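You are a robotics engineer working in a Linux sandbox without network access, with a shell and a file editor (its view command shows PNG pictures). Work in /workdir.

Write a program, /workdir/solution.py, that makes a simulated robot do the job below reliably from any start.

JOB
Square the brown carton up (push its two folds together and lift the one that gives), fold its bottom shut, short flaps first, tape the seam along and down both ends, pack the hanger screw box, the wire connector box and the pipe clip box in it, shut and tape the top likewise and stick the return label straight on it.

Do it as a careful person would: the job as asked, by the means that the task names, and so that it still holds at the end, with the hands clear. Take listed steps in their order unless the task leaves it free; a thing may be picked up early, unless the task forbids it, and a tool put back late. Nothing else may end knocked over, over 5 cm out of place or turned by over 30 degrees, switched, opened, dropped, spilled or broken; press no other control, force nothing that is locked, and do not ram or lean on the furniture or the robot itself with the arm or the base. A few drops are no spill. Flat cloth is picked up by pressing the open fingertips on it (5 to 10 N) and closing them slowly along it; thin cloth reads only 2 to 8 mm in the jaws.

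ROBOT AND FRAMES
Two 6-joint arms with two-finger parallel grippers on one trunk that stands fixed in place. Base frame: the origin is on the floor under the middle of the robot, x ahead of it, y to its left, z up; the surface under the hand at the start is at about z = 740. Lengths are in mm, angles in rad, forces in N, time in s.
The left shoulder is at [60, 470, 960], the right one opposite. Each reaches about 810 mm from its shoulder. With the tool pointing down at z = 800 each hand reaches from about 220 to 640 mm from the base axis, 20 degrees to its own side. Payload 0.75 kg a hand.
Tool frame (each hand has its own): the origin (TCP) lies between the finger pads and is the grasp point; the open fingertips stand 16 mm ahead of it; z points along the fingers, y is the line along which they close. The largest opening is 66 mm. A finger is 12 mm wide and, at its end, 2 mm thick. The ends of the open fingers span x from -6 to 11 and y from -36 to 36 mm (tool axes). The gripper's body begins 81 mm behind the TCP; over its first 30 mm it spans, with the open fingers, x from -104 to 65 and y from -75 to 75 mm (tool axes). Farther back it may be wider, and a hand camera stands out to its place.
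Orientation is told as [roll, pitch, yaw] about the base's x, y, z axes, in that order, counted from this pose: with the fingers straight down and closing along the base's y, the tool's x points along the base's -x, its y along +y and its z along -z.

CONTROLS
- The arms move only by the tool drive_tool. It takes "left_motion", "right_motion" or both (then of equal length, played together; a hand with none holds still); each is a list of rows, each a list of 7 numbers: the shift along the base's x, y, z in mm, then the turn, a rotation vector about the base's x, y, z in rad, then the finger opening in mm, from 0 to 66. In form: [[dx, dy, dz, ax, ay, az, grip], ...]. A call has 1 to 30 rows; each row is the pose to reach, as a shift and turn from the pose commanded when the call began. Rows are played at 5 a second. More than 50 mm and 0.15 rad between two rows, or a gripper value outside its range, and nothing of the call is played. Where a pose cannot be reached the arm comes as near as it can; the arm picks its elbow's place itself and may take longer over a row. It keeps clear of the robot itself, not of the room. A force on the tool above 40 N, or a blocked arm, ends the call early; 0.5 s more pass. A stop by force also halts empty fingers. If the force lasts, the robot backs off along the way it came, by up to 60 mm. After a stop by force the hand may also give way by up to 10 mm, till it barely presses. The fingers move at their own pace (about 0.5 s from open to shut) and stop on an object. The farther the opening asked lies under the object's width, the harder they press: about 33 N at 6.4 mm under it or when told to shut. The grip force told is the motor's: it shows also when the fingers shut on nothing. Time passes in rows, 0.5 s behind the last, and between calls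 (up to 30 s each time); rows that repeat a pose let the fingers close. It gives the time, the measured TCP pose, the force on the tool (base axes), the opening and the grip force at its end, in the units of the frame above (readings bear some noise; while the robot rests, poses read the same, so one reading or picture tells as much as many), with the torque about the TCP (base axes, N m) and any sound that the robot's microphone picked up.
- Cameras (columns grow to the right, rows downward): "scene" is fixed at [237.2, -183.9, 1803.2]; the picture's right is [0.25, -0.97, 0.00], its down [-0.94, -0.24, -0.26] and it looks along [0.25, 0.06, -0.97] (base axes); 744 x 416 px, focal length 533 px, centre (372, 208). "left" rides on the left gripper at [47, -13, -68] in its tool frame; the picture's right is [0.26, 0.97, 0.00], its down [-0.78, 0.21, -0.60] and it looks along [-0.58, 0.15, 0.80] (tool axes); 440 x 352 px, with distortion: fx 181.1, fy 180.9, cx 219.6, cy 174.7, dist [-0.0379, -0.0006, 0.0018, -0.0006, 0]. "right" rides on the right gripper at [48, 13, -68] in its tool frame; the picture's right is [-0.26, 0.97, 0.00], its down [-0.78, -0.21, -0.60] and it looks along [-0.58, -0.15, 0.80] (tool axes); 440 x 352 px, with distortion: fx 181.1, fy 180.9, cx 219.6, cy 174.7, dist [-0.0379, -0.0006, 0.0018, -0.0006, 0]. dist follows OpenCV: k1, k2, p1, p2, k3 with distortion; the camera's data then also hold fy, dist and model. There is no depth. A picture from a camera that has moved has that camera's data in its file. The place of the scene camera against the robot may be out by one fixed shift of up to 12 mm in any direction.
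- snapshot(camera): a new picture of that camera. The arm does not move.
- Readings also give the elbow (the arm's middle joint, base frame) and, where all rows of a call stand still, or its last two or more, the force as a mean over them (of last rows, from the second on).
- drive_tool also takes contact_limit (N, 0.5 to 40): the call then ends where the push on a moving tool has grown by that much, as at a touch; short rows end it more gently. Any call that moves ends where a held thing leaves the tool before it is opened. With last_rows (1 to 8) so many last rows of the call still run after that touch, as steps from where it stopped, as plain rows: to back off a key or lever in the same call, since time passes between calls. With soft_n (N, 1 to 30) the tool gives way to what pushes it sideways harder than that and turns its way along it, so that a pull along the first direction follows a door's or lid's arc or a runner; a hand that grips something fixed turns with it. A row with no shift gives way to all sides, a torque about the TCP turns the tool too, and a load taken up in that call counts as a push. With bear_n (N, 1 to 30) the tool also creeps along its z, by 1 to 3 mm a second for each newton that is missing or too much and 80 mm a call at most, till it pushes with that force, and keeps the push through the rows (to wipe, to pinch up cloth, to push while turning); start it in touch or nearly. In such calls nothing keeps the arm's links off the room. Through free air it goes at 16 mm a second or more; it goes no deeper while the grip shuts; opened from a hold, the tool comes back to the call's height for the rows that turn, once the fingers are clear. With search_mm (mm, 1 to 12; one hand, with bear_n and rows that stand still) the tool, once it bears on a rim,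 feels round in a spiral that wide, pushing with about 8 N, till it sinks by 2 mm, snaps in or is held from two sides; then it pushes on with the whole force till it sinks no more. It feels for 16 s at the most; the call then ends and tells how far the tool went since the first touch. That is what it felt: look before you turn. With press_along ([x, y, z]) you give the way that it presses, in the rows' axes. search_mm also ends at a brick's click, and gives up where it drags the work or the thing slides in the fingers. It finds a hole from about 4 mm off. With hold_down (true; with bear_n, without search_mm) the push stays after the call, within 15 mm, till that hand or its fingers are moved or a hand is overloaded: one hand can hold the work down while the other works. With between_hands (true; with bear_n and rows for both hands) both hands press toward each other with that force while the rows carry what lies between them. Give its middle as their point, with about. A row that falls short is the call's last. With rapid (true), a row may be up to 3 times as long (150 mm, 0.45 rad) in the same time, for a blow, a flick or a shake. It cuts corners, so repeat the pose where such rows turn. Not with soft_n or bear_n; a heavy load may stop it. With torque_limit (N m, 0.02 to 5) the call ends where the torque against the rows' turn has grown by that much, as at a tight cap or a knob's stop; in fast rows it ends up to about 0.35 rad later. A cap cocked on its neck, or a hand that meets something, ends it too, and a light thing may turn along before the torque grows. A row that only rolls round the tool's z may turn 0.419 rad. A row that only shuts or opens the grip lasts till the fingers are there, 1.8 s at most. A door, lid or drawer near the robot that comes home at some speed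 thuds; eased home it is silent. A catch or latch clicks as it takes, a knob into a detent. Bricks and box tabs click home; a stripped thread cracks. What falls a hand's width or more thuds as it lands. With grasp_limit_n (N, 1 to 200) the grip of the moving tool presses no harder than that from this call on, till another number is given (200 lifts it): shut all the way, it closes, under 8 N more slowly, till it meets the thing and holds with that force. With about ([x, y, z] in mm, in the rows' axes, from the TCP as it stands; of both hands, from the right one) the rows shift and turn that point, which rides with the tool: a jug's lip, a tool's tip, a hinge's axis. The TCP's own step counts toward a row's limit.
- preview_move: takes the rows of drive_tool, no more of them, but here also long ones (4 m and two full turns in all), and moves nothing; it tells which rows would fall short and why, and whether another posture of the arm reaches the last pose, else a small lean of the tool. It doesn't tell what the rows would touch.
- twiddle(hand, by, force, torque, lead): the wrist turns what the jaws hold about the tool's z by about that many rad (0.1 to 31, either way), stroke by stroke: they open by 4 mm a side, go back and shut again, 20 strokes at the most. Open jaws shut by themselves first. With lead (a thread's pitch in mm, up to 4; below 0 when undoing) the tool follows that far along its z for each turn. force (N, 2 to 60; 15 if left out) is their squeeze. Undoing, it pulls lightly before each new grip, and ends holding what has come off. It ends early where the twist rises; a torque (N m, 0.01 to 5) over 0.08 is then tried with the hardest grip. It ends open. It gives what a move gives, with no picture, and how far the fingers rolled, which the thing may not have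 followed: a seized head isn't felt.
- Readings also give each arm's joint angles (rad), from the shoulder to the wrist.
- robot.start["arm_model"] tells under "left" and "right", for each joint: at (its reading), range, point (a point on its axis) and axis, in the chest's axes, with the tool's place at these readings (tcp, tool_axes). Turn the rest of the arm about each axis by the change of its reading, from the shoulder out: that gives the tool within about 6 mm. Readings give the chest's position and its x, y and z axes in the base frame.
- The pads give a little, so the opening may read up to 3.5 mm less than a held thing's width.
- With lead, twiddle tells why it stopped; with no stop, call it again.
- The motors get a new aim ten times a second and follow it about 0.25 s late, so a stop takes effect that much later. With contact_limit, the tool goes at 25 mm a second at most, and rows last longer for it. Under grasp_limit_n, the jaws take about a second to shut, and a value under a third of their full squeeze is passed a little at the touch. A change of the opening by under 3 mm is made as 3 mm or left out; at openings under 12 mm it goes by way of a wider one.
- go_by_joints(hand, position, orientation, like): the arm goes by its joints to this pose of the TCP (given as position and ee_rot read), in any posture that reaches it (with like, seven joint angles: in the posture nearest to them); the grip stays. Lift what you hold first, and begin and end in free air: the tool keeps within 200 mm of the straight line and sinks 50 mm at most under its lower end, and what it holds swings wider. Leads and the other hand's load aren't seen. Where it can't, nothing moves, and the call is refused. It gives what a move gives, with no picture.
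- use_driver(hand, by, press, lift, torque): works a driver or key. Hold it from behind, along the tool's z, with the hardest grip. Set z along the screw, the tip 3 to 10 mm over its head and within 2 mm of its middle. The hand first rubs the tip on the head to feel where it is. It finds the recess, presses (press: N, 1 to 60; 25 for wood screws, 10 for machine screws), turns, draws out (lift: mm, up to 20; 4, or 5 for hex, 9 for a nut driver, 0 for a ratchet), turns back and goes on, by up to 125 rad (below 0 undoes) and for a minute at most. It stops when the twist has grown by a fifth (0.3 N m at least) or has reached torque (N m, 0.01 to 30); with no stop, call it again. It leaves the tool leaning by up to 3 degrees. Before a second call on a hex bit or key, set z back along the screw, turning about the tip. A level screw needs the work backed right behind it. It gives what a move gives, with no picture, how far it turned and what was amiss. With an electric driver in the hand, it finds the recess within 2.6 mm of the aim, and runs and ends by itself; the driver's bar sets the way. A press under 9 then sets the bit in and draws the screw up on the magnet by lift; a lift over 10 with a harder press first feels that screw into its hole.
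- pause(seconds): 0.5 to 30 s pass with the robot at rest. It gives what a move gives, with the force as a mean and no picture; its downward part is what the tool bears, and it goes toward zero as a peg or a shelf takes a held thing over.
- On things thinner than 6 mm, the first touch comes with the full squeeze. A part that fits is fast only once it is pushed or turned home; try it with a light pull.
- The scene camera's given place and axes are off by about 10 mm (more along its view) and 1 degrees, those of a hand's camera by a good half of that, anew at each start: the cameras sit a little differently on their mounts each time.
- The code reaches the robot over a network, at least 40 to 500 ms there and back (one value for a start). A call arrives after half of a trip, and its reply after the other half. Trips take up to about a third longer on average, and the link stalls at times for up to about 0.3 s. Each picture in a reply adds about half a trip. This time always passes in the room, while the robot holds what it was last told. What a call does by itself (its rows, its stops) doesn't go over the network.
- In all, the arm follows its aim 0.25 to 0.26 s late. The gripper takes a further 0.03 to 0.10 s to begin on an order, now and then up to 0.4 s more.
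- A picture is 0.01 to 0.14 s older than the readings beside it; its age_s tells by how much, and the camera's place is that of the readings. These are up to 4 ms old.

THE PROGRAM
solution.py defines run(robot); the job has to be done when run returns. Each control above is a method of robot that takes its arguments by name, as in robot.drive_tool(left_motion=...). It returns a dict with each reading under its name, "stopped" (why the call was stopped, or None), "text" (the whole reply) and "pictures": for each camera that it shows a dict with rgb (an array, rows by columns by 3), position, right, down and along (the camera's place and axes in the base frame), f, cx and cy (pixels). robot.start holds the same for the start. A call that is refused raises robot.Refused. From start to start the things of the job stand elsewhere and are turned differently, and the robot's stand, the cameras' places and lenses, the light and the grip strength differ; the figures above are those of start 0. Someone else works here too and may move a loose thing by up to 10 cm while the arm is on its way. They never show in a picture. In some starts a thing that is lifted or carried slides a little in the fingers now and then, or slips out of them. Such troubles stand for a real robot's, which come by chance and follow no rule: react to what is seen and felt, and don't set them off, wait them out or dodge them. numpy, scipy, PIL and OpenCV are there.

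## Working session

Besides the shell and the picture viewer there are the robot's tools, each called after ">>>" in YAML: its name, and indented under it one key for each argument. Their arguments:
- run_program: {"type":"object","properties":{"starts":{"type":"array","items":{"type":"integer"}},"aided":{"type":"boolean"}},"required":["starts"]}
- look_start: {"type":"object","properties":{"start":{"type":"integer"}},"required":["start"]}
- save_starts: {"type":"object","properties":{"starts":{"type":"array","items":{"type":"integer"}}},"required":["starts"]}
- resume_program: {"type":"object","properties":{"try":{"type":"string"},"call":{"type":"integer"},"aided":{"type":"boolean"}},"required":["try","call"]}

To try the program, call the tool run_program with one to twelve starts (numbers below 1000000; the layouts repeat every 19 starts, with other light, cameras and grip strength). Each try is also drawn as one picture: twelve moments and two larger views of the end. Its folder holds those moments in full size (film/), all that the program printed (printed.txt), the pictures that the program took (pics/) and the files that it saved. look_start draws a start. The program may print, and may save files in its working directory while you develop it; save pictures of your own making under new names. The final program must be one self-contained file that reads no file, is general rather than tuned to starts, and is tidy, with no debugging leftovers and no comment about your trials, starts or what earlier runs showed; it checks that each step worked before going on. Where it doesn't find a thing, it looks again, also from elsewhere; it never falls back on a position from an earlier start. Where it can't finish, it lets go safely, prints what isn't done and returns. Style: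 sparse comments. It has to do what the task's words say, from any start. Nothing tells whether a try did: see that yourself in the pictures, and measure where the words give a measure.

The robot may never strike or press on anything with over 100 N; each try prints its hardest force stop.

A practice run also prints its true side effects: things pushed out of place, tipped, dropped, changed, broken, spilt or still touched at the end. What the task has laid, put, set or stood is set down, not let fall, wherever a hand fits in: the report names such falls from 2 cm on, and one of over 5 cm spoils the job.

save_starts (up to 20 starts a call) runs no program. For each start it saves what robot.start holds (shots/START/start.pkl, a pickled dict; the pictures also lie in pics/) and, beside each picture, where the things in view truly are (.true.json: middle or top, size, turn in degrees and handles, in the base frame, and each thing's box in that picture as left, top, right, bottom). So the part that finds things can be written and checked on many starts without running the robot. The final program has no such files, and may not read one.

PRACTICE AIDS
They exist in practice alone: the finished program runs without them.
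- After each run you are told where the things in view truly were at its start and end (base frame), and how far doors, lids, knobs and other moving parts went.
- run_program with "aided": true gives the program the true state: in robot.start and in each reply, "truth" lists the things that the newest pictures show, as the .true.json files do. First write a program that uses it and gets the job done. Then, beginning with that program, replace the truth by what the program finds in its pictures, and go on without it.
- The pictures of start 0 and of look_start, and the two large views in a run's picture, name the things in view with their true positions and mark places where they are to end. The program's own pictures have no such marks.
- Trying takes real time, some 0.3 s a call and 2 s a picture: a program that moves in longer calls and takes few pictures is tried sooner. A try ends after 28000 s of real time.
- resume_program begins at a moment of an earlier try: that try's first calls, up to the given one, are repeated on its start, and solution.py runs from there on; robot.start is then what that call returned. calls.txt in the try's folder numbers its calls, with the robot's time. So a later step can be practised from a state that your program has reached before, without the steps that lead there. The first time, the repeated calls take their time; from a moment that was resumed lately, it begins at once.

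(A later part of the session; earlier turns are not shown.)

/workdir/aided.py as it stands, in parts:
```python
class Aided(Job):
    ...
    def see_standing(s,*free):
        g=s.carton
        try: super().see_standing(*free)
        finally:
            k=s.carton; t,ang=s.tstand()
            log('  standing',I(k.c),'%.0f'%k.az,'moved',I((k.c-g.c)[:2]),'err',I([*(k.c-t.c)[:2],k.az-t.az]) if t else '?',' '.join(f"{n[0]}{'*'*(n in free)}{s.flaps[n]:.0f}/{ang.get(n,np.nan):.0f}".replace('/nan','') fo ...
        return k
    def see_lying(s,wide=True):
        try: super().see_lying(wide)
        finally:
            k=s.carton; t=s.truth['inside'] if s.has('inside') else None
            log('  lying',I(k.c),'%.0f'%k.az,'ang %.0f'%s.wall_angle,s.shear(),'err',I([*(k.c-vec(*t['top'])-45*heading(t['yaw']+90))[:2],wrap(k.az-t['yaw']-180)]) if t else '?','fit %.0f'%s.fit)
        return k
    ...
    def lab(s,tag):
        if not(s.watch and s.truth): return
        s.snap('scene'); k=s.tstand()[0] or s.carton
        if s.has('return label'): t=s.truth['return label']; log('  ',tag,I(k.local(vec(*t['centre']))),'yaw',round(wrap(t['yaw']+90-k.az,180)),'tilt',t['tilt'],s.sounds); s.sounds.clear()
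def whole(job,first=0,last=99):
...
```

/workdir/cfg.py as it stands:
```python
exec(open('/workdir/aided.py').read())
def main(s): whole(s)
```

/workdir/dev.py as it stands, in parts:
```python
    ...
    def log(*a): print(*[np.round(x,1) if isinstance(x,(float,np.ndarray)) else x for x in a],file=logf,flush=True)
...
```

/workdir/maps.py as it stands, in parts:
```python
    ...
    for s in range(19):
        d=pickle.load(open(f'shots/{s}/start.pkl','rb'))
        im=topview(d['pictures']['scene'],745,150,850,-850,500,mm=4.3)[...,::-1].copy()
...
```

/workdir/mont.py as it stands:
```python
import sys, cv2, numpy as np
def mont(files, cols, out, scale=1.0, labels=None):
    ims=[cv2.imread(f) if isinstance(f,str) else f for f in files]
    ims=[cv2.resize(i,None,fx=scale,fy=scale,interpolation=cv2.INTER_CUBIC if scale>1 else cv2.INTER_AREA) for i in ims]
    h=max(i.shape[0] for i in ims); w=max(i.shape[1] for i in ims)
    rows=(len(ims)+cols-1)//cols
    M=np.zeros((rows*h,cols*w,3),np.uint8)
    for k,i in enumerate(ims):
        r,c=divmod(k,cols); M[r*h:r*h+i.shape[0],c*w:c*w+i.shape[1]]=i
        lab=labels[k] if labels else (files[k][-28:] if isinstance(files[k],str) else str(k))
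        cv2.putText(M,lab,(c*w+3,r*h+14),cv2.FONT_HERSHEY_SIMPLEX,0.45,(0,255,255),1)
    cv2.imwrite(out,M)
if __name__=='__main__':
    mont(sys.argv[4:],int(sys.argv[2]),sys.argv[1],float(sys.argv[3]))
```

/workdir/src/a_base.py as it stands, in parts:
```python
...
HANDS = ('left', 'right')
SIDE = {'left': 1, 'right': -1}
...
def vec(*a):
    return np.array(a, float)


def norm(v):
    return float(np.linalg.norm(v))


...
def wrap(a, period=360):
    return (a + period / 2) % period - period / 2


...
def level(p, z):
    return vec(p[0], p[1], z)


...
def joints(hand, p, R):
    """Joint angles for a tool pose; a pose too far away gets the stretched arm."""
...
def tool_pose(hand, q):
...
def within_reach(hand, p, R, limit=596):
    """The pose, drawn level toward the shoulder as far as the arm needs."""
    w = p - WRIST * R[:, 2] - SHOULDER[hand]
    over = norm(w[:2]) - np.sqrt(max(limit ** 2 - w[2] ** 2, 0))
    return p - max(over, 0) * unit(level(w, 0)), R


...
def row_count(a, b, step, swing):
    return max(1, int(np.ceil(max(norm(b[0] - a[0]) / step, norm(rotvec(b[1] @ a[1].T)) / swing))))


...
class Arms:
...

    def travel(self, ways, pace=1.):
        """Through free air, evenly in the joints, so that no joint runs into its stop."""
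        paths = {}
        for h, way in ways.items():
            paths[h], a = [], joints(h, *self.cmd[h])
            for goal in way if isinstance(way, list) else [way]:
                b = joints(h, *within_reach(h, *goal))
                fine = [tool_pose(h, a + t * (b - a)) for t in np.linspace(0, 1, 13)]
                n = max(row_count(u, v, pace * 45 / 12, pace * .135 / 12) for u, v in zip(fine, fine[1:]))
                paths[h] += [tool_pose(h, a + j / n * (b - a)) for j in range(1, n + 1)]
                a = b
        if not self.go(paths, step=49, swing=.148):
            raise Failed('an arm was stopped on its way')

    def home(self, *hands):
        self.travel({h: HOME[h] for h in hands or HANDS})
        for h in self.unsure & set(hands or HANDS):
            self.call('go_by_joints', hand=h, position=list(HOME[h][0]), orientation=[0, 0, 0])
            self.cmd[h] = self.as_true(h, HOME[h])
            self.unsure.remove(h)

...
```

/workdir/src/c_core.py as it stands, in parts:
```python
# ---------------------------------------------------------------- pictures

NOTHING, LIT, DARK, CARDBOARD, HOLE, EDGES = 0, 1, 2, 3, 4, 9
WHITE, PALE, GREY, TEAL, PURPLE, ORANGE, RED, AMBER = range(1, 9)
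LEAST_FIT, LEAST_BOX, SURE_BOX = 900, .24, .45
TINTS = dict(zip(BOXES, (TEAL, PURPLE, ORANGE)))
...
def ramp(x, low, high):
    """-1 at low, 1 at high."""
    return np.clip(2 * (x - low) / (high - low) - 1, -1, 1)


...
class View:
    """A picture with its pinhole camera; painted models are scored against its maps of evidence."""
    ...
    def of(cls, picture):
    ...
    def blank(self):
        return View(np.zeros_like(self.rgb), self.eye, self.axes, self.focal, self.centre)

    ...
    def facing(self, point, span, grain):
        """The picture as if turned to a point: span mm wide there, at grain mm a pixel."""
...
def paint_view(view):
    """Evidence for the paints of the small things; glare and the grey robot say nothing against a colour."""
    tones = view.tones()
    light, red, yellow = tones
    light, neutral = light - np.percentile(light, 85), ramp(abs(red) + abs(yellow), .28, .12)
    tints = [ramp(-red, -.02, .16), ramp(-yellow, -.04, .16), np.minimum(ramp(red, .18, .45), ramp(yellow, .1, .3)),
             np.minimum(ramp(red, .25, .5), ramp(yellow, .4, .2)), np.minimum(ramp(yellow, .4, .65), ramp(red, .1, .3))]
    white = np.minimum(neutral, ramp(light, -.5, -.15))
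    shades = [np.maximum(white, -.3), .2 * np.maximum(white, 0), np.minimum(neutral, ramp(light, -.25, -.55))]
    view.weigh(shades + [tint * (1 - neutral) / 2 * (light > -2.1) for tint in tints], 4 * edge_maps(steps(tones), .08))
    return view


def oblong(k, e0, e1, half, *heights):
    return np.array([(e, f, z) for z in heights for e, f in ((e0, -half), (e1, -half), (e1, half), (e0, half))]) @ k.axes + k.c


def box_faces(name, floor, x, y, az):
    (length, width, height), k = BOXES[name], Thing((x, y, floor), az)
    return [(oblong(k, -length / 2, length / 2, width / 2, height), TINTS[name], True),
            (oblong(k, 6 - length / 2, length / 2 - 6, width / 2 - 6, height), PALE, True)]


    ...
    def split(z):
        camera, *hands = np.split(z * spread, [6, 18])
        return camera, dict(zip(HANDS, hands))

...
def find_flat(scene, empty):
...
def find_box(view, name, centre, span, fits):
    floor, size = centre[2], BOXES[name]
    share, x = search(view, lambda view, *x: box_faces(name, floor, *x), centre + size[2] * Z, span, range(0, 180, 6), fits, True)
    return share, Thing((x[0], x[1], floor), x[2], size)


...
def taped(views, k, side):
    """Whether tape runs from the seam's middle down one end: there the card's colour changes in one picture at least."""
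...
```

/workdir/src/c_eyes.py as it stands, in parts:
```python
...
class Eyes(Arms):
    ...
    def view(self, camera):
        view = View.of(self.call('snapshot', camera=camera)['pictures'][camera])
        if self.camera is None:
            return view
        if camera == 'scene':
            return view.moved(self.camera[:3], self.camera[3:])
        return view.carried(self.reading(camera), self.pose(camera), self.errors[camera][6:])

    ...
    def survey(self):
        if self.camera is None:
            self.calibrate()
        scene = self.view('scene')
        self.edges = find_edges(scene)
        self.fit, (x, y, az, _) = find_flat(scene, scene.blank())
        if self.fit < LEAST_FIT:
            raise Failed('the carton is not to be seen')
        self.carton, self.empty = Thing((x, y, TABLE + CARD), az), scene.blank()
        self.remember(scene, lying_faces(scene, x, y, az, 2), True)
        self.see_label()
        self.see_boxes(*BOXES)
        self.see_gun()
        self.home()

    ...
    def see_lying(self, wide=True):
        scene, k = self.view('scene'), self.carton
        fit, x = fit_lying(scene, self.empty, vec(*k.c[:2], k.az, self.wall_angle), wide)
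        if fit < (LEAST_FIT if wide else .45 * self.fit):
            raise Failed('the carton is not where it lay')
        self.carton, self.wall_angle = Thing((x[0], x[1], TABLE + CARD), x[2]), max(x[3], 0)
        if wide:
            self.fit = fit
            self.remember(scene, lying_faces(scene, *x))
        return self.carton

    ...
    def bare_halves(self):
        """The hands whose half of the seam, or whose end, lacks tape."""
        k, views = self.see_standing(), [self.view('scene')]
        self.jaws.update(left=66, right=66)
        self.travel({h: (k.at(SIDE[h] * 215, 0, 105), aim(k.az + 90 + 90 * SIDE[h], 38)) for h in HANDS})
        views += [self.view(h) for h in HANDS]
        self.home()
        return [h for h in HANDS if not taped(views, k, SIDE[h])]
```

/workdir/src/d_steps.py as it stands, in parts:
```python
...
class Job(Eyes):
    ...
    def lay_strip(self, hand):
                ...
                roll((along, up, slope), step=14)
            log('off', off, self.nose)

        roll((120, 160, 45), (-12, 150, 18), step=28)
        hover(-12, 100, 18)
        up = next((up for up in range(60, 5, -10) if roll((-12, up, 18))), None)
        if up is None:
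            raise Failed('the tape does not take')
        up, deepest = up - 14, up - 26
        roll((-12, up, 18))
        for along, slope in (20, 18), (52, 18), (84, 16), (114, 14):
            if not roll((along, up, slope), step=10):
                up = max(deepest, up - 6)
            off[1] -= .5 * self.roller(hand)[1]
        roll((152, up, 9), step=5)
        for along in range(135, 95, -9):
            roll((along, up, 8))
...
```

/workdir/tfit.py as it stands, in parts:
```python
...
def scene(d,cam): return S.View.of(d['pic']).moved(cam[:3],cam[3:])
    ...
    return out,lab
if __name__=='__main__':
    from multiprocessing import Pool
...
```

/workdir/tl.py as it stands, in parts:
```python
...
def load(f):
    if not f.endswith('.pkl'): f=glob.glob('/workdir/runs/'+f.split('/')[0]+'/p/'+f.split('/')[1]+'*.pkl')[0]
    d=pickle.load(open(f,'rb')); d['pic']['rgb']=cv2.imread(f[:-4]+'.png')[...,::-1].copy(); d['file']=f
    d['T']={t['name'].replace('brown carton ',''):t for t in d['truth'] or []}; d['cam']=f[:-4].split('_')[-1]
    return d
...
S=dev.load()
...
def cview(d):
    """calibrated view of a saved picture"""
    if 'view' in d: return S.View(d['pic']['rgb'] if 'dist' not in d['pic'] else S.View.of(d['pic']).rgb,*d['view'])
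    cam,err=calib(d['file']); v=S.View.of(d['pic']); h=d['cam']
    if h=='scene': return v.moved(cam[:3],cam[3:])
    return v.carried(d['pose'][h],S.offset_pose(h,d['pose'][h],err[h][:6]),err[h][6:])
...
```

View /workdir/v/a.png

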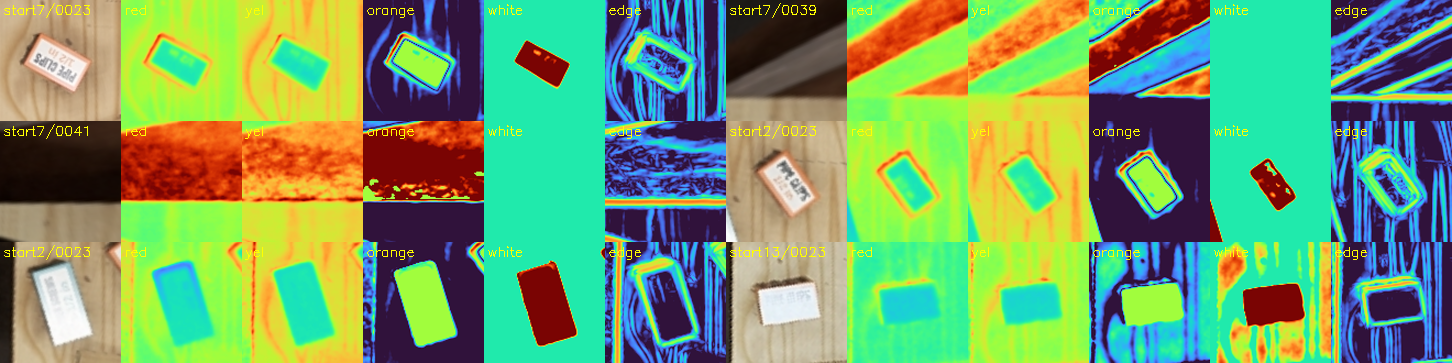

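```bash
cd /workdir; cat > rng.sh <<'E'
#!/bin/bash
# rng.sh run from to
awk -v a=$2 -v b=$3 '/^#/{n=substr($1,2)+0} n>=a&&n<=b' /workdir/runs/$1/log.txt | cut -c1-${4:-130} | head -45
E
chmod +x rng.sh; ./rng.sh 106_start0 435 446; grep -h '^#.*force on the tool passed' runs/*/log.txt | cut -c1-175 | tail -8; python3 - <<'E'
from tl import *
for p in (413,-119,845),(413,-119,870):
    print(np.round(S.joints('left',S.vec(*p),S.aim(271,90,240)),2))
E
```

```text
#435 L(410,175,810) lag(3,-4,11) F(6,-2,-8) g0 R(410,-157,808) lag(2,5,13) F(5,1,-8) g0
#436 L(412,172,819) lag(7,-3,15) F(-1,1,-7) g0 R(413,-153,822) lag(3,3,14) F(7,2,-8) g0
#437 L(413,152,824) lag(6,-3,10) F(-4,2,-1) g0 R(412,-134,824) lag(4,4,11) F(-4,-2,-2) g0
#438 L(426,152,826) lag(-7,-3,8) F(-8,14,4) g0 R(426,-133,827) lag(-9,3,9) F(-6,-12,3) g0 bear10
span 255.5 [array([127.8,  12.2,  -1.1]), array([-127.7,   13.2,   -0.4])]
#439 L(414,152,832) lag(-19,-2,2) F(6,8,-0) g0 R(416,-133,835) lag(-20,3,-1) F(3,-10,3) g0 bear10
#440 L(411,152,821) lag(-16,-3,0) F(-4,12,6) g0 R(412,-133,821) lag(-17,4,-0) F(-5,-14,6) g0 bear8
  standing (414,10,793) 89 moved (19,0) err (8,-2,-1) l0/0 r0/1 f0/-1 b-18 [88.2]
#442 L(393,152,812) lag(-18,-2,9) F(8,9,-8) g0 R(397,-133,813) lag(-19,4,7) F(7,-8,-7) g0 bear8
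  standing (414,12,793) 89 moved (0,1) err (8,-1,-1) l0/0 r0/1 f0/-1 b-18 [88.2]
#444 L(376,150,811) lag(-20,-2,10) F(7,11,-10) g0 R(383,-135,810) lag(-23,4,10) F(8,-12,-10) g0 bear8
#445 L(371,149,812) lag(-16,-2,8) F(6,7,-10) g0 R(378,-135,812) lag(-18,4,8) F(7,-8,-9) g0 bear3
#446 L(373,183,817) lag(-2,16,3) F(7,-2,-8) g0 R(379,-169,817) lag(-0,-17,3) F(6,2,-8) g0
#87 R(387,-24,881) lag(-13,2,-9) F(-4,-5,-0) g66 bear8 !!stopped in row 2 (right hand): the force on the tool passed its limit 
#97 L(377,63,922) lag(0,15,-63) F(7,-5,-3) g0 R(339,-273,858) lag(2,2,2) F(3,0,-8) g0 !!stopped in row 19 (left hand): the force on the tool passed its limit 
#112 R(398,-257,881) lag(-13,6,-8) F(-1,-2,2) g66 bear8 !!stopped in row 2 (right hand): the force on the tool passed its limit 
#460 L(368,43,920) lag(42,0,-9) F(7,-6,2) g0 !!stopped in row 3 (left hand): the force on the tool passed its limit a
#354 L(362,164,850) lag(1,-3,-8) F(5,-2,-7) g0 R(384,-190,839) lag(3,2,3) F(3,1,-3) g0 !!stopped in row 20 (left hand): the force on the tool passed its limit 
#377 L(418,162,830) lag(23,14,-17) F(6,1,-0) g0 R(435,-136,803) lag(-56,25,10) F(-4,-2,1) g0 bear8 !!stopped in row 3 (left hand): the force on the tool passed its limit a
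#145 L(417,-119,849) lag(-26,102,110) F(1,-0,-0) g60 R(406,-394,906) lag(-13,97,54) F(-5,1,4) g60 bear10 !!stopped in row 4 (left hand): the force on the tool passed its limit
#473 L(407,188,848) lag(6,-7,11) F(4,-1,-5) g0 R(410,-167,846) lag(13,-2,11) F(5,3,-7) g0 !!stopped in row 18 (left hand): the force on the tool passed its limit 
[-0.8  1.1  1.2 -2.2  1.   0.4]
[-0.8  1.1  1.2 -2.2  0.9  0.4]
```

```bash
cd /workdir; ls runs/106_start0/p/03[89]*.pkl runs/106_start0/p/079*.pkl | xargs -n1 basename | tr '\n' ' '; python3 - <<'E'
from tl import *
out=[];lab=[]
for f in '0384','0386','0387','0794','0796','0797':
    d=load('106_start0/'+f); v=cview(d); c,az=d['carton']
    out.append(v.facing(c+40*S.Z,330,1.35).rgb[...,::-1] if d['cam']=='scene' else cv2.resize(v.rgb[::-1,::-1,::-1],None,fx=.7,fy=.7)); lab.append(f+d['cam'])
mont(out,3,'v/a.png',1.2,lab)
E
```

```text
0380_right.pkl 0383_scene.pkl 0384_scene.pkl 0386_left.pkl 0387_right.pkl 0389_scene.pkl 0790_right.pkl 0793_scene.pkl 0794_scene.pkl 0796_left.pkl 0797_right.pkl 0799_scene.pkl 
```

View /workdir/v/a.png

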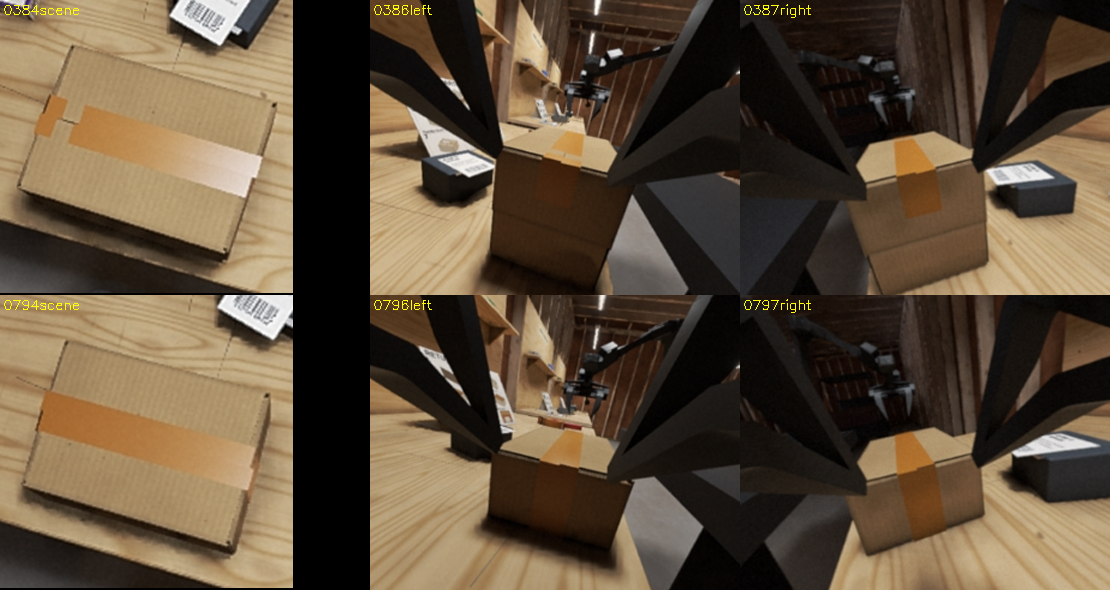

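```bash
cd /workdir; python3 - <<'E'
def sub(p,*pairs):
    s=open(p).read()
    for a,b in zip(pairs[::2],pairs[1::2]):
        assert s.count(a)==1,(p,a,s.count(a)); s=s.replace(a,b)
    open(p,'w').write(s)
open('ed.py','w').write('''def sub(p,*pairs):
    p='/workdir/src/'+p if '/' not in p else p
    s=open(p).read()
    for a,b in zip(pairs[::2],pairs[1::2]):
        assert s.count(a)==1,(p,a,s.count(a)); s=s.replace(a,b)
    open(p,'w').write(s)
def between(p,a,b,new):
    p='/workdir/src/'+p
    s=open(p).read(); assert s.count(a)==1,(a,s.count(a)); i=s.index(a); j=s.index(b,i+1); open(p,'w').write(s[:i]+new+s[j:])
''')
from ed import *
sub('a_base.py','''        """Through free air, evenly in the joints, so that no joint runs into its stop."""
        paths = {}
        for h, way in ways.items():
            paths[h], a = [], joints(h, *self.cmd[h])
            for goal in way if isinstance(way, list) else [way]:
                b = joints(h, *within_reach(h, *goal))
                fine = [tool_pose(h, a + t * (b - a)) for t in np.linspace(0, 1, 13)]
                n = max(row_count(u, v, pace * 45 / 12, pace * .135 / 12) for u, v in zip(fine, fine[1:]))
                paths[h] += [tool_pose(h, a + j / n * (b - a)) for j in range(1, n + 1)]
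                a = b
''','''        """Through free air, evenly in the joints, so that no joint runs into its stop, but never sagging below the straight way."""
        paths = {}
        for h, way in ways.items():
            paths[h], a = [], joints(h, *self.cmd[h])
            for goal in way if isinstance(way, list) else [way]:
                b = joints(h, *within_reach(h, *goal))
                fine = [tool_pose(h, a + t * (b - a)) for t in np.linspace(0, 1, 13)]
                n = max(row_count(u, v, 44 / 12, .135 / 12) for u, v in zip(fine, fine[1:]))
                for t in np.arange(1, n + 1) / n:
                    p, R = tool_pose(h, a + t * (b - a))
                    paths[h].append(within_reach(h, level(p, max(p[2], (1 - t) * fine[0][0][2] + t * fine[-1][0][2])), R, 600))
                a = b
''','def travel(self, ways, pace=1.):','def travel(self, ways):')
sub('c_core.py','WHITE, PALE, GREY, TEAL, PURPLE, ORANGE, RED, AMBER = range(1, 9)','WHITE, PALE, AROUND, GREY, TEAL, PURPLE, ORANGE, RED, AMBER = range(1, 10)',
'HOLE, EDGES = 0, 1, 2, 3, 4, 9','HOLE, EDGES = 0, 1, 2, 3, 4, 10',
'shades = [np.maximum(white, -.3), .2 * np.maximum(white, 0), np.minimum(neutral, ramp(light, -.25, -.55))]',
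'''pale = np.minimum(ramp(abs(red) + abs(yellow), .42, .18), ramp(light, -1.6, -.6))
    shades = [np.maximum(white, -.3), .5 * pale, -.8 * np.maximum(white, 0), np.minimum(neutral, ramp(light, -.25, -.55))]''',
'''    return [(oblong(k, -length / 2, length / 2, width / 2, height), TINTS[name], True),''','''    return [(oblong(k, -length / 2 - 6, length / 2 + 6, width / 2 + 6, height), AROUND, False),
            (oblong(k, -length / 2, length / 2, width / 2, height), TINTS[name], True),''')
sub('c_eyes.py','if fit < (LEAST_FIT if wide else .45 * self.fit):','if fit < LEAST_FIT * (1 if wide else .3):','''            self.fit = fit
''','',"self.fit, (x, y, az, _) = find_flat(scene, scene.blank())\n        if self.fit <","fit, (x, y, az, _) = find_flat(scene, scene.blank())\n        if fit <",
'''        views += [self.view(h) for h in HANDS]
        self.home()
        return [h for h in HANDS if not taped(views, k, SIDE[h])]''','''        bare = [h for h in HANDS if not taped([scene, self.view(h)], k, SIDE[h])]
        self.home()
        return bare''',"k, views = self.see_standing(), [self.view('scene')]","k, scene = self.see_standing(), self.view('scene')")
sub('d_steps.py','up, deepest = up - 14, up - 26','up, deepest = up - 21, up - 33')
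sub('/workdir/aided.py',",'fit %.0f'%s.fit)",")")
E
cat > tbox.py <<'E'
from tl import *
import sys
S.log=lambda *a:0
def one(f):
    if f.endswith('start.pkl'):
        st=pickle.load(open(f,'rb')); v=S.View.of(st['pictures']['scene']); tj=json.load(open(glob.glob(os.path.dirname(f)+'/**/*scene*.true.json',recursive=True)[0]))
        tj=tj if isinstance(tj,list) else tj.get('things',tj); T={t['name']:t for t in tj}; cam='scene'; tag=f.split('/')[1]
    else:
        d=load(f); v=cview(d); T=d['T']; cam=d['cam']; tag=f[9:-4].replace('/p/',' ')
    txt=tag; rows=[]
    for n in S.BOXES:
        true=S.vec(*T[n]['centre']) if n in T else None
        on=lambda p:(p[...,0]>200)&(p[...,0]<720)&(p[...,1]<520)
        a=b=None
        if true is not None:
            a,k=S.find_box(v,n,S.level(true,740),300,lambda p:np.linalg.norm(p[...,:2]-true[:2],axis=-1)<30)
        others=[S.vec(*T[m]['centre'])[:2] for m in list(S.BOXES)+['return label'] if m in T]
        b,_=S.find_box(v,n,S.vec(450,80,740),860,lambda p:on(p)&np.all([np.linalg.norm(p[...,:2]-o,axis=-1)>55 for o in others]+[on(p)],0))
        c=max([S.find_box(v,n,S.vec(*T[m]['centre'][:2],740),300,lambda p:np.linalg.norm(p[...,:2]-T[m]['centre'][:2],axis=-1)<30)[0] for m in S.BOXES if m!=n and m in T],default=0)
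        txt+=f" | {n[0]} "+(f"{a:.2f} {S.wrap(k.az-T[n]['yaw'],180):.0f}°" if a is not None else '-')+f" o{c:.2f} x{b:.2f}"
    return txt.replace('0.','.')
if __name__=='__main__':
    from multiprocessing import Pool
    with Pool(2) as p: print('\n'.join(p.map(one,sys.argv[1:])))
E
ls shots/0 shots/0/* | head -12; python3 tbox.py runs/106_start{0,2,7,13}/p/0023_scene.pkl runs/106_start{0,2,7,13}/p/0025_left.pkl runs/106_start7/p/00{39,41}_left.pkl  shots/{1,3,4,5,6,8,9,10,11,12,14,15,16,17,18}/start.pkl
```

```text
shots/0/start.pkl

shots/0:
pics
start.pkl

shots/0/pics:
000_left.json
000_left.png
000_left.true.json
000_right.json
000_right.png
start0 0023_scene | h .64 -0° o.14 x.26 | w .60 -1° o.33 x.24 | p .41 -1° o.29 x.23
start2 0023_scene | h .34 -1° o.14 x.28 | w .58 -2° o.24 x.27 | p .32 -2° o.26 x.27
start7 0023_scene | h .64 -1° o.09 x.27 | w .60 1° o.37 x.24 | p .32 1° o.29 x.23
start13 0023_scene | h .55 2° o.22 x.31 | w .62 -2° o.30 x.28 | p .31 -1° o.30 x.28
start0 0025_left | h .64 -0° o.13 x.23 | w .60 -2° o.31 x.22 | p -.19 -12° o.28 x.22
start2 0025_left | h -.25 88° o.12 x.25 | w .57 -3° o.13 x.24 | p .39 -1° o.25 x.22
start7 0025_left | h .10 -63° o.16 x.25 | w .55 -1° o.15 x.22 | p -.06 -21° o.22 x.21
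start13 0025_left | h .60 -1° o.14 x.25 | w .62 -1° o.33 x.20 | p .18 -7° o.28 x.19
start7 0039_left | h .14 -63° o.16 x.24 | w .56 -1° o.15 x.21 | p -.03 -23° o.22 x.19
start7 0041_left | h -.25 27° o.16 x.23 | w .55 1° o-.03 x.26 | p -.04 -16° o.22 x.26
1 | h .17 -22° o.18 x.28 | w .60 1° o.21 x.26 | p .28 4° o.32 x.25
3 | h .45 -1° o.28 x.27 | w .33 -0° o.31 x.26 | p .22 8° o.30 x.25
4 | h .36 -0° o.16 x.29 | w .60 -0° o.27 x.24 | p .32 -1° o.29 x.23
5 | h .65 0° o.14 x.67 | w .59 1° o.33 x.60 | p .49 0° o.30 x.26
6 | h .46 -1° o.29 x.25 | w .46 -0° o.28 x.21 | p .48 -1° o.30 x.21
8 | h .22 -0° o.26 x.23 | w .46 1° o.29 x.24 | p .32 -1° o.31 x.23
9 | h .42 1° o.17 x.31 | w .21 28° o.28 x.30 | p .48 -1° o.27 x.23
10 | h .22 -1° o.16 x.29 | w .50 -2° o.23 x.26 | p .33 -1° o.24 x.26
11 | h .51 1° o.13 x.23 | w .58 -0° o.31 x.21 | p .30 1° o.29 x.21
12 | h .57 0° o.09 x.27 | w .61 -1° o.38 x.25 | p .55 -2° o.31 x.24
14 | h .20 -3° o.18 x.24 | w .60 -0° o.29 x.22 | p .32 -1° o.29 x.21
15 | h .50 1° o.14 x.25 | w .45 -0° o.33 x.21 | p .52 0° o.32 x.20
16 | h .66 0° o.17 x.25 | w .51 -0° o.39 x.23 | p .52 0° o.28 x.22
17 | h .63 -1° o.11 x.28 | w .57 -0° o.30 x.28 | p .41 -1° o.32 x.27
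18 | h .65 -1° o.20 x.26 | w .64 0° o.37 x.24 | p .49 2° o.31 x.24
```

```bash
cd /workdir && ls && wc -l src/*.py && cat cfg.py dev.py aided.py ed.py
```

```text
__pycache__
aid.py
aided.py
cfg.py
cfg_pre.py
dev.py
ed.py
last.sh
lg.sh
lgs.sh
lib.py
lk.py
maps.py
mont.py
old
pics
rng.sh
runs
shots
solution.py
src
src_bak_0700
start0
t1.py
t2.py
t3.py
t4.py
tbox.py
tcal.py
tcal2.py
tcal3.py
tdraw.py
tfin.py
tfit.py
tgun.py
tl.py
tplan.py
tsmall.py
v
  294 src/a_base.py
  139 src/b_world.py
  527 src/c_core.py
  155 src/c_eyes.py
  888 src/d_steps.py
 2003 total
exec(open('/workdir/aided.py').read())
def main(s): whole(s)
"""Harness: logging, truth, saving and resuming. Not part of the final program."""
import sys, os, glob, pickle, json, time, traceback, types
import numpy as np
np.set_printoptions(precision=1, suppress=True, linewidth=220)
def source(): return '\n\n'.join(open(f).read() for f in sorted(glob.glob('/workdir/src/[a-z]_*.py')))
def load():
    m=types.ModuleType('sol'); sys.modules['sol']=m
    for f in sorted(glob.glob('/workdir/src/[a-z]_*.py')): exec(compile(open(f).read(),f,'exec'),m.__dict__)
    return m
def key(r): return '%.1f_%.0f_%.0f'%(r['clock'],r['left_position'][0],r['right_position'][0])
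def run(robot):
    import cv2; cv2.setNumThreads(1)
    S=load(); cfg={}
    exec(compile(open('/workdir/cfg.py').read(),'cfg','exec'),S.__dict__)
    logf=open('log.txt','a'); t0=time.time()
    def log(*a): print(*[np.round(x,1) if isinstance(x,(float,np.ndarray)) else x for x in a],file=logf,flush=True)
    S.log=log; S.print=log
    I=lambda v:'('+','.join('%.0f'%x for x in v)+')'
    S.I=I
    class Dev(S.Aided if hasattr(S,'Aided') else S.Job):
        n=0; npic=0; verbose=True
        def call(s,control,**a):
            before={h:s.pose(h) for h in S.HANDS}
            t1=time.time(); c1=s.read['clock']; r=super().call(control,**a); s.n+=1; print(control,len(a.get('left_motion',a.get('right_motion',[]))),'bear_n' in a,round(s.read['clock']-c1,2),round(time.time()-t1,2),file=open('times.txt','a'))
            if 'truth' in r and control=='snapshot':
                s.seen=[t['name'].replace('brown carton ','') for t in r['truth']]
                s.truth={**s.truth,**dict(zip(s.seen,r['truth']))}
            if control=='snapshot':
                s.npic+=1; c=a['camera']; who=[f.name for f in traceback.extract_stack() if f.filename.startswith('/workdir/src') or f.filename=='cfg']
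                pic={k:v for k,v in r['pictures'][c].items() if k!='rgb'}
                import cv2; os.makedirs('p',exist_ok=True); cv2.imwrite(f'p/{s.n:04d}_{c}.png',r['pictures'][c]['rgb'][...,::-1])
                v=S.View.of({**pic,'rgb':r['pictures'][c]['rgb']}); v=v if s.camera is None else v.moved(s.camera[:3],s.camera[3:]) if c=='scene' else v.carried(s.reading(c),s.pose(c),s.errors[c][6:])
                pickle.dump(dict(view=(v.eye,v.axes,v.focal,v.centre),carton=hasattr(s,'carton') and (s.carton.c,s.carton.az),flaps=dict(s.flaps),held=getattr(s,'held',None),pic=pic,truth=r.get('truth'),who=who,pose={h:s.pose(h) for h in S.HANDS},jaws=dict(s.jaws),step=s.stepname),open(f'p/{s.n:04d}_{c}.pkl','wb'))
            if control=='drive_tool':
                ex={k:v for k,v in r.items() if k not in ('clock','stopped','text','pictures','truth','chest position','chest axes') and not k.startswith(('left_','right_')) and 'joints allow' not in k and 'stop' not in k}
                txt=''
                for h in S.HANDS:
                    if h+'_motion' in a:
                        want=s.cmd[h][0]+np.array(a[h+'_motion'][-1][:3])
                        txt+=f" {h[0].upper()}{I(s.pose(h)[0])} lag{I(want-s.pose(h)[0])} F{I(s.force(h))} g{s.opening(h):.0f}"
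                opt=''.join(f' {k[:4]}{v}' for k,v in a.items() if k in('bear_n','contact_limit'))
                bad=(' !!'+r['stopped'][:70] if r['stopped'] else '')+(' '+str(ex)[:150] if ex else '')
                print(f'#{s.n}{txt}{opt}{bad}',file=logf,flush=True)
            return r
    if robot.start['clock']>0:
        want=[float(x) for x in key(robot.start).split('_')]
        fs=sorted([f for f in glob.glob('/workdir/runs/*/st_*.pkl') if np.allclose([float(x) for x in f[:-4].split('_')[-3:]],want,atol=np.array([1.5,12,12]))],key=os.path.getmtime)
        if not fs: raise SystemExit('no state '+key(robot.start))
        job=Dev.__new__(Dev); job.__dict__.update(pickle.load(open(fs[-1],'rb'))); job.robot=robot; job.read=robot.start; job.__dict__.setdefault('unsure',set(S.HANDS))
    else:
        job=Dev(robot); job.truth={t['name'].replace('brown carton ',''):t for t in robot.start.get('truth',[])}; job.seen=list(job.truth); job.stepname=''
    def mark(name):
        job.stepname=name
        pickle.dump({k:v for k,v in job.__dict__.items() if k not in('robot','mark')},open(f'st_{job.n}_{key(job.read)}.pkl','wb'))
        log(f'== {name} @call {job.n} pics {job.npic} clock {job.read["clock"]:.0f} real {time.time()-t0:.0f} cpu {time.process_time():.0f}')
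    job.mark=mark
    try: S.main(job)
    except Exception: log(traceback.format_exc()[-900:])
    mark('end')
class Aided(Job):
    """Own perception throughout; the truth, where there is one, is only logged."""
    watch=1
    def snap(s,c): return s.view(c)
    def has(s,n): return n in getattr(s,'seen',())
    def tstand(s):
        T={n:s.truth[n] for n in s.seen}; g=s.carton; cs=[]
        for n,t in T.items():
            if n.endswith('flap') and n.split()[0] in('front','back') and 'axis' in t and abs(t['axis'][2])<.2:
                pv=vec(*t['pivot']); az=wrap(azimuth(t['axis'])-90,180)+90; f=heading(az-90); cs.append((pv-np.sign((pv-g.c)@f)*87*f,az))
        if not cs: return None,{}
        k=Thing(level(np.mean([c for c,_ in cs],0),g.c[2]),np.mean([a for _,a in cs])); ang={}
        for n in FLAPS:
            m=f"{n} {'bottom' if g.c[2]>850 else 'top'} flap"
            if m in T:
                d=k.local(vec(*T[m]['pivot'])); ang[('left' if d[0]>0 else 'right') if n in('left','right') else ('back' if d[1]>0 else 'front')]=T[m]['now']
        return k,ang
    def shear(s): T=s.truth; return [T[k]['now'] if k!='back wall' else 180-T[k]['now'] for k in ('left wall','right wall','back wall') if s.has(k)][:1]
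    def see_standing(s,*free):
        g=s.carton
        try: super().see_standing(*free)
        finally:
            k=s.carton; t,ang=s.tstand()
            log('  standing',I(k.c),'%.0f'%k.az,'moved',I((k.c-g.c)[:2]),'err',I([*(k.c-t.c)[:2],k.az-t.az]) if t else '?',' '.join(f"{n[0]}{'*'*(n in free)}{s.flaps[n]:.0f}/{ang.get(n,np.nan):.0f}".replace('/nan','') for n in FLAPS),s.shear())
        return k
    def see_lying(s,wide=True):
        try: super().see_lying(wide)
        finally:
            k=s.carton; t=s.truth['inside'] if s.has('inside') else None
            log('  lying',I(k.c),'%.0f'%k.az,'ang %.0f'%s.wall_angle,s.shear(),'err',I([*(k.c-vec(*t['top'])-45*heading(t['yaw']+90))[:2],wrap(k.az-t['yaw']-180)]) if t else '?')
        return k
    def survey(s):
        super().survey(); log('  edges',I(s.edges),'carton',I(s.carton.c),'%.0f'%s.carton.az,'label',I(s.label.c),'%.0f'%s.label.az,'gun',I(s.gun.c),'%.0f'%s.gun.az,[I(b.c[:2]) for b in s.boxes.values()])
    def tgun(s,hand):
        t=s.truth['red tape gun']; c=vec(*t['centre']); h=vec(*t['handles'][0]); a=unit(c-h); R=s.pose(hand)[1]
        w=unit(np.cross(a,-SIDE[hand]*R[:,1])); u=turn(w,-10.3)@a; return h,np.stack([u,np.cross(w,u),w],1)
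    def gst(s,tag,hand):
        txt=''
        if s.watch and s.truth:
            s.snap('scene'); k=s.tstand()[0]
            if s.has('red tape gun'):
                k=s.tk=k or getattr(s,'tk',s.carton); o,A=s.tgun(hand); txt=f"true {I(k.local(o+A@ROLLER_AT)*(SIDE[hand],1,1))} slope {np.degrees(np.arctan2(-A[2,0],-SIDE[hand]*A[:,0]@k.e)):.0f} carton {I(s.carton.local(k.c)[:2])}"
        log('  ',str(tag).replace('np.float64',''),'est',I(s.roller(hand)),txt,'g%.0f'%s.opening(hand))
    def gpose(s,hand):
        if not(s.watch and s.truth): return
        s.snap('right')
        if s.has('red tape gun'):
            o,A=s.tgun(hand); R=s.pose(hand)[1]; log('   gun',hand,'true lean %.0f'%np.degrees(np.arctan2(A[:,0]@R[:,0],A[:,0]@R[:,2])),'off',I((o-s.tip(hand))@A),'held',I(s.held),'g%.0f'%s.opening(hand))
    def lab(s,tag):
        if not(s.watch and s.truth): return
        s.snap('scene'); k=s.tstand()[0] or s.carton
        if s.has('return label'): t=s.truth['return label']; log('  ',tag,I(k.local(vec(*t['centre']))),'yaw',round(wrap(t['yaw']+90-k.az,180)),'tilt',t['tilt'],s.sounds); s.sounds.clear()
def whole(job,first=0,last=99):
    for i,(words,*step) in list(enumerate(job.steps()))[first:last]:
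        job.mark(f'{i} {words}')
        if not job.persist(*step): log('GAVE UP'); job.release(); return
    log('ALL DONE')
def sub(p,*pairs):
    p='/workdir/src/'+p if '/' not in p else p
    s=open(p).read()
    for a,b in zip(pairs[::2],pairs[1::2]):
        assert s.count(a)==1,(p,a,s.count(a)); s=s.replace(a,b)
    open(p,'w').write(s)
def between(p,a,b,new):
    p='/workdir/src/'+p
    s=open(p).read(); assert s.count(a)==1,(a,s.count(a)); i=s.index(a); j=s.index(b,i+1); open(p,'w').write(s[:i]+new+s[j:])
```

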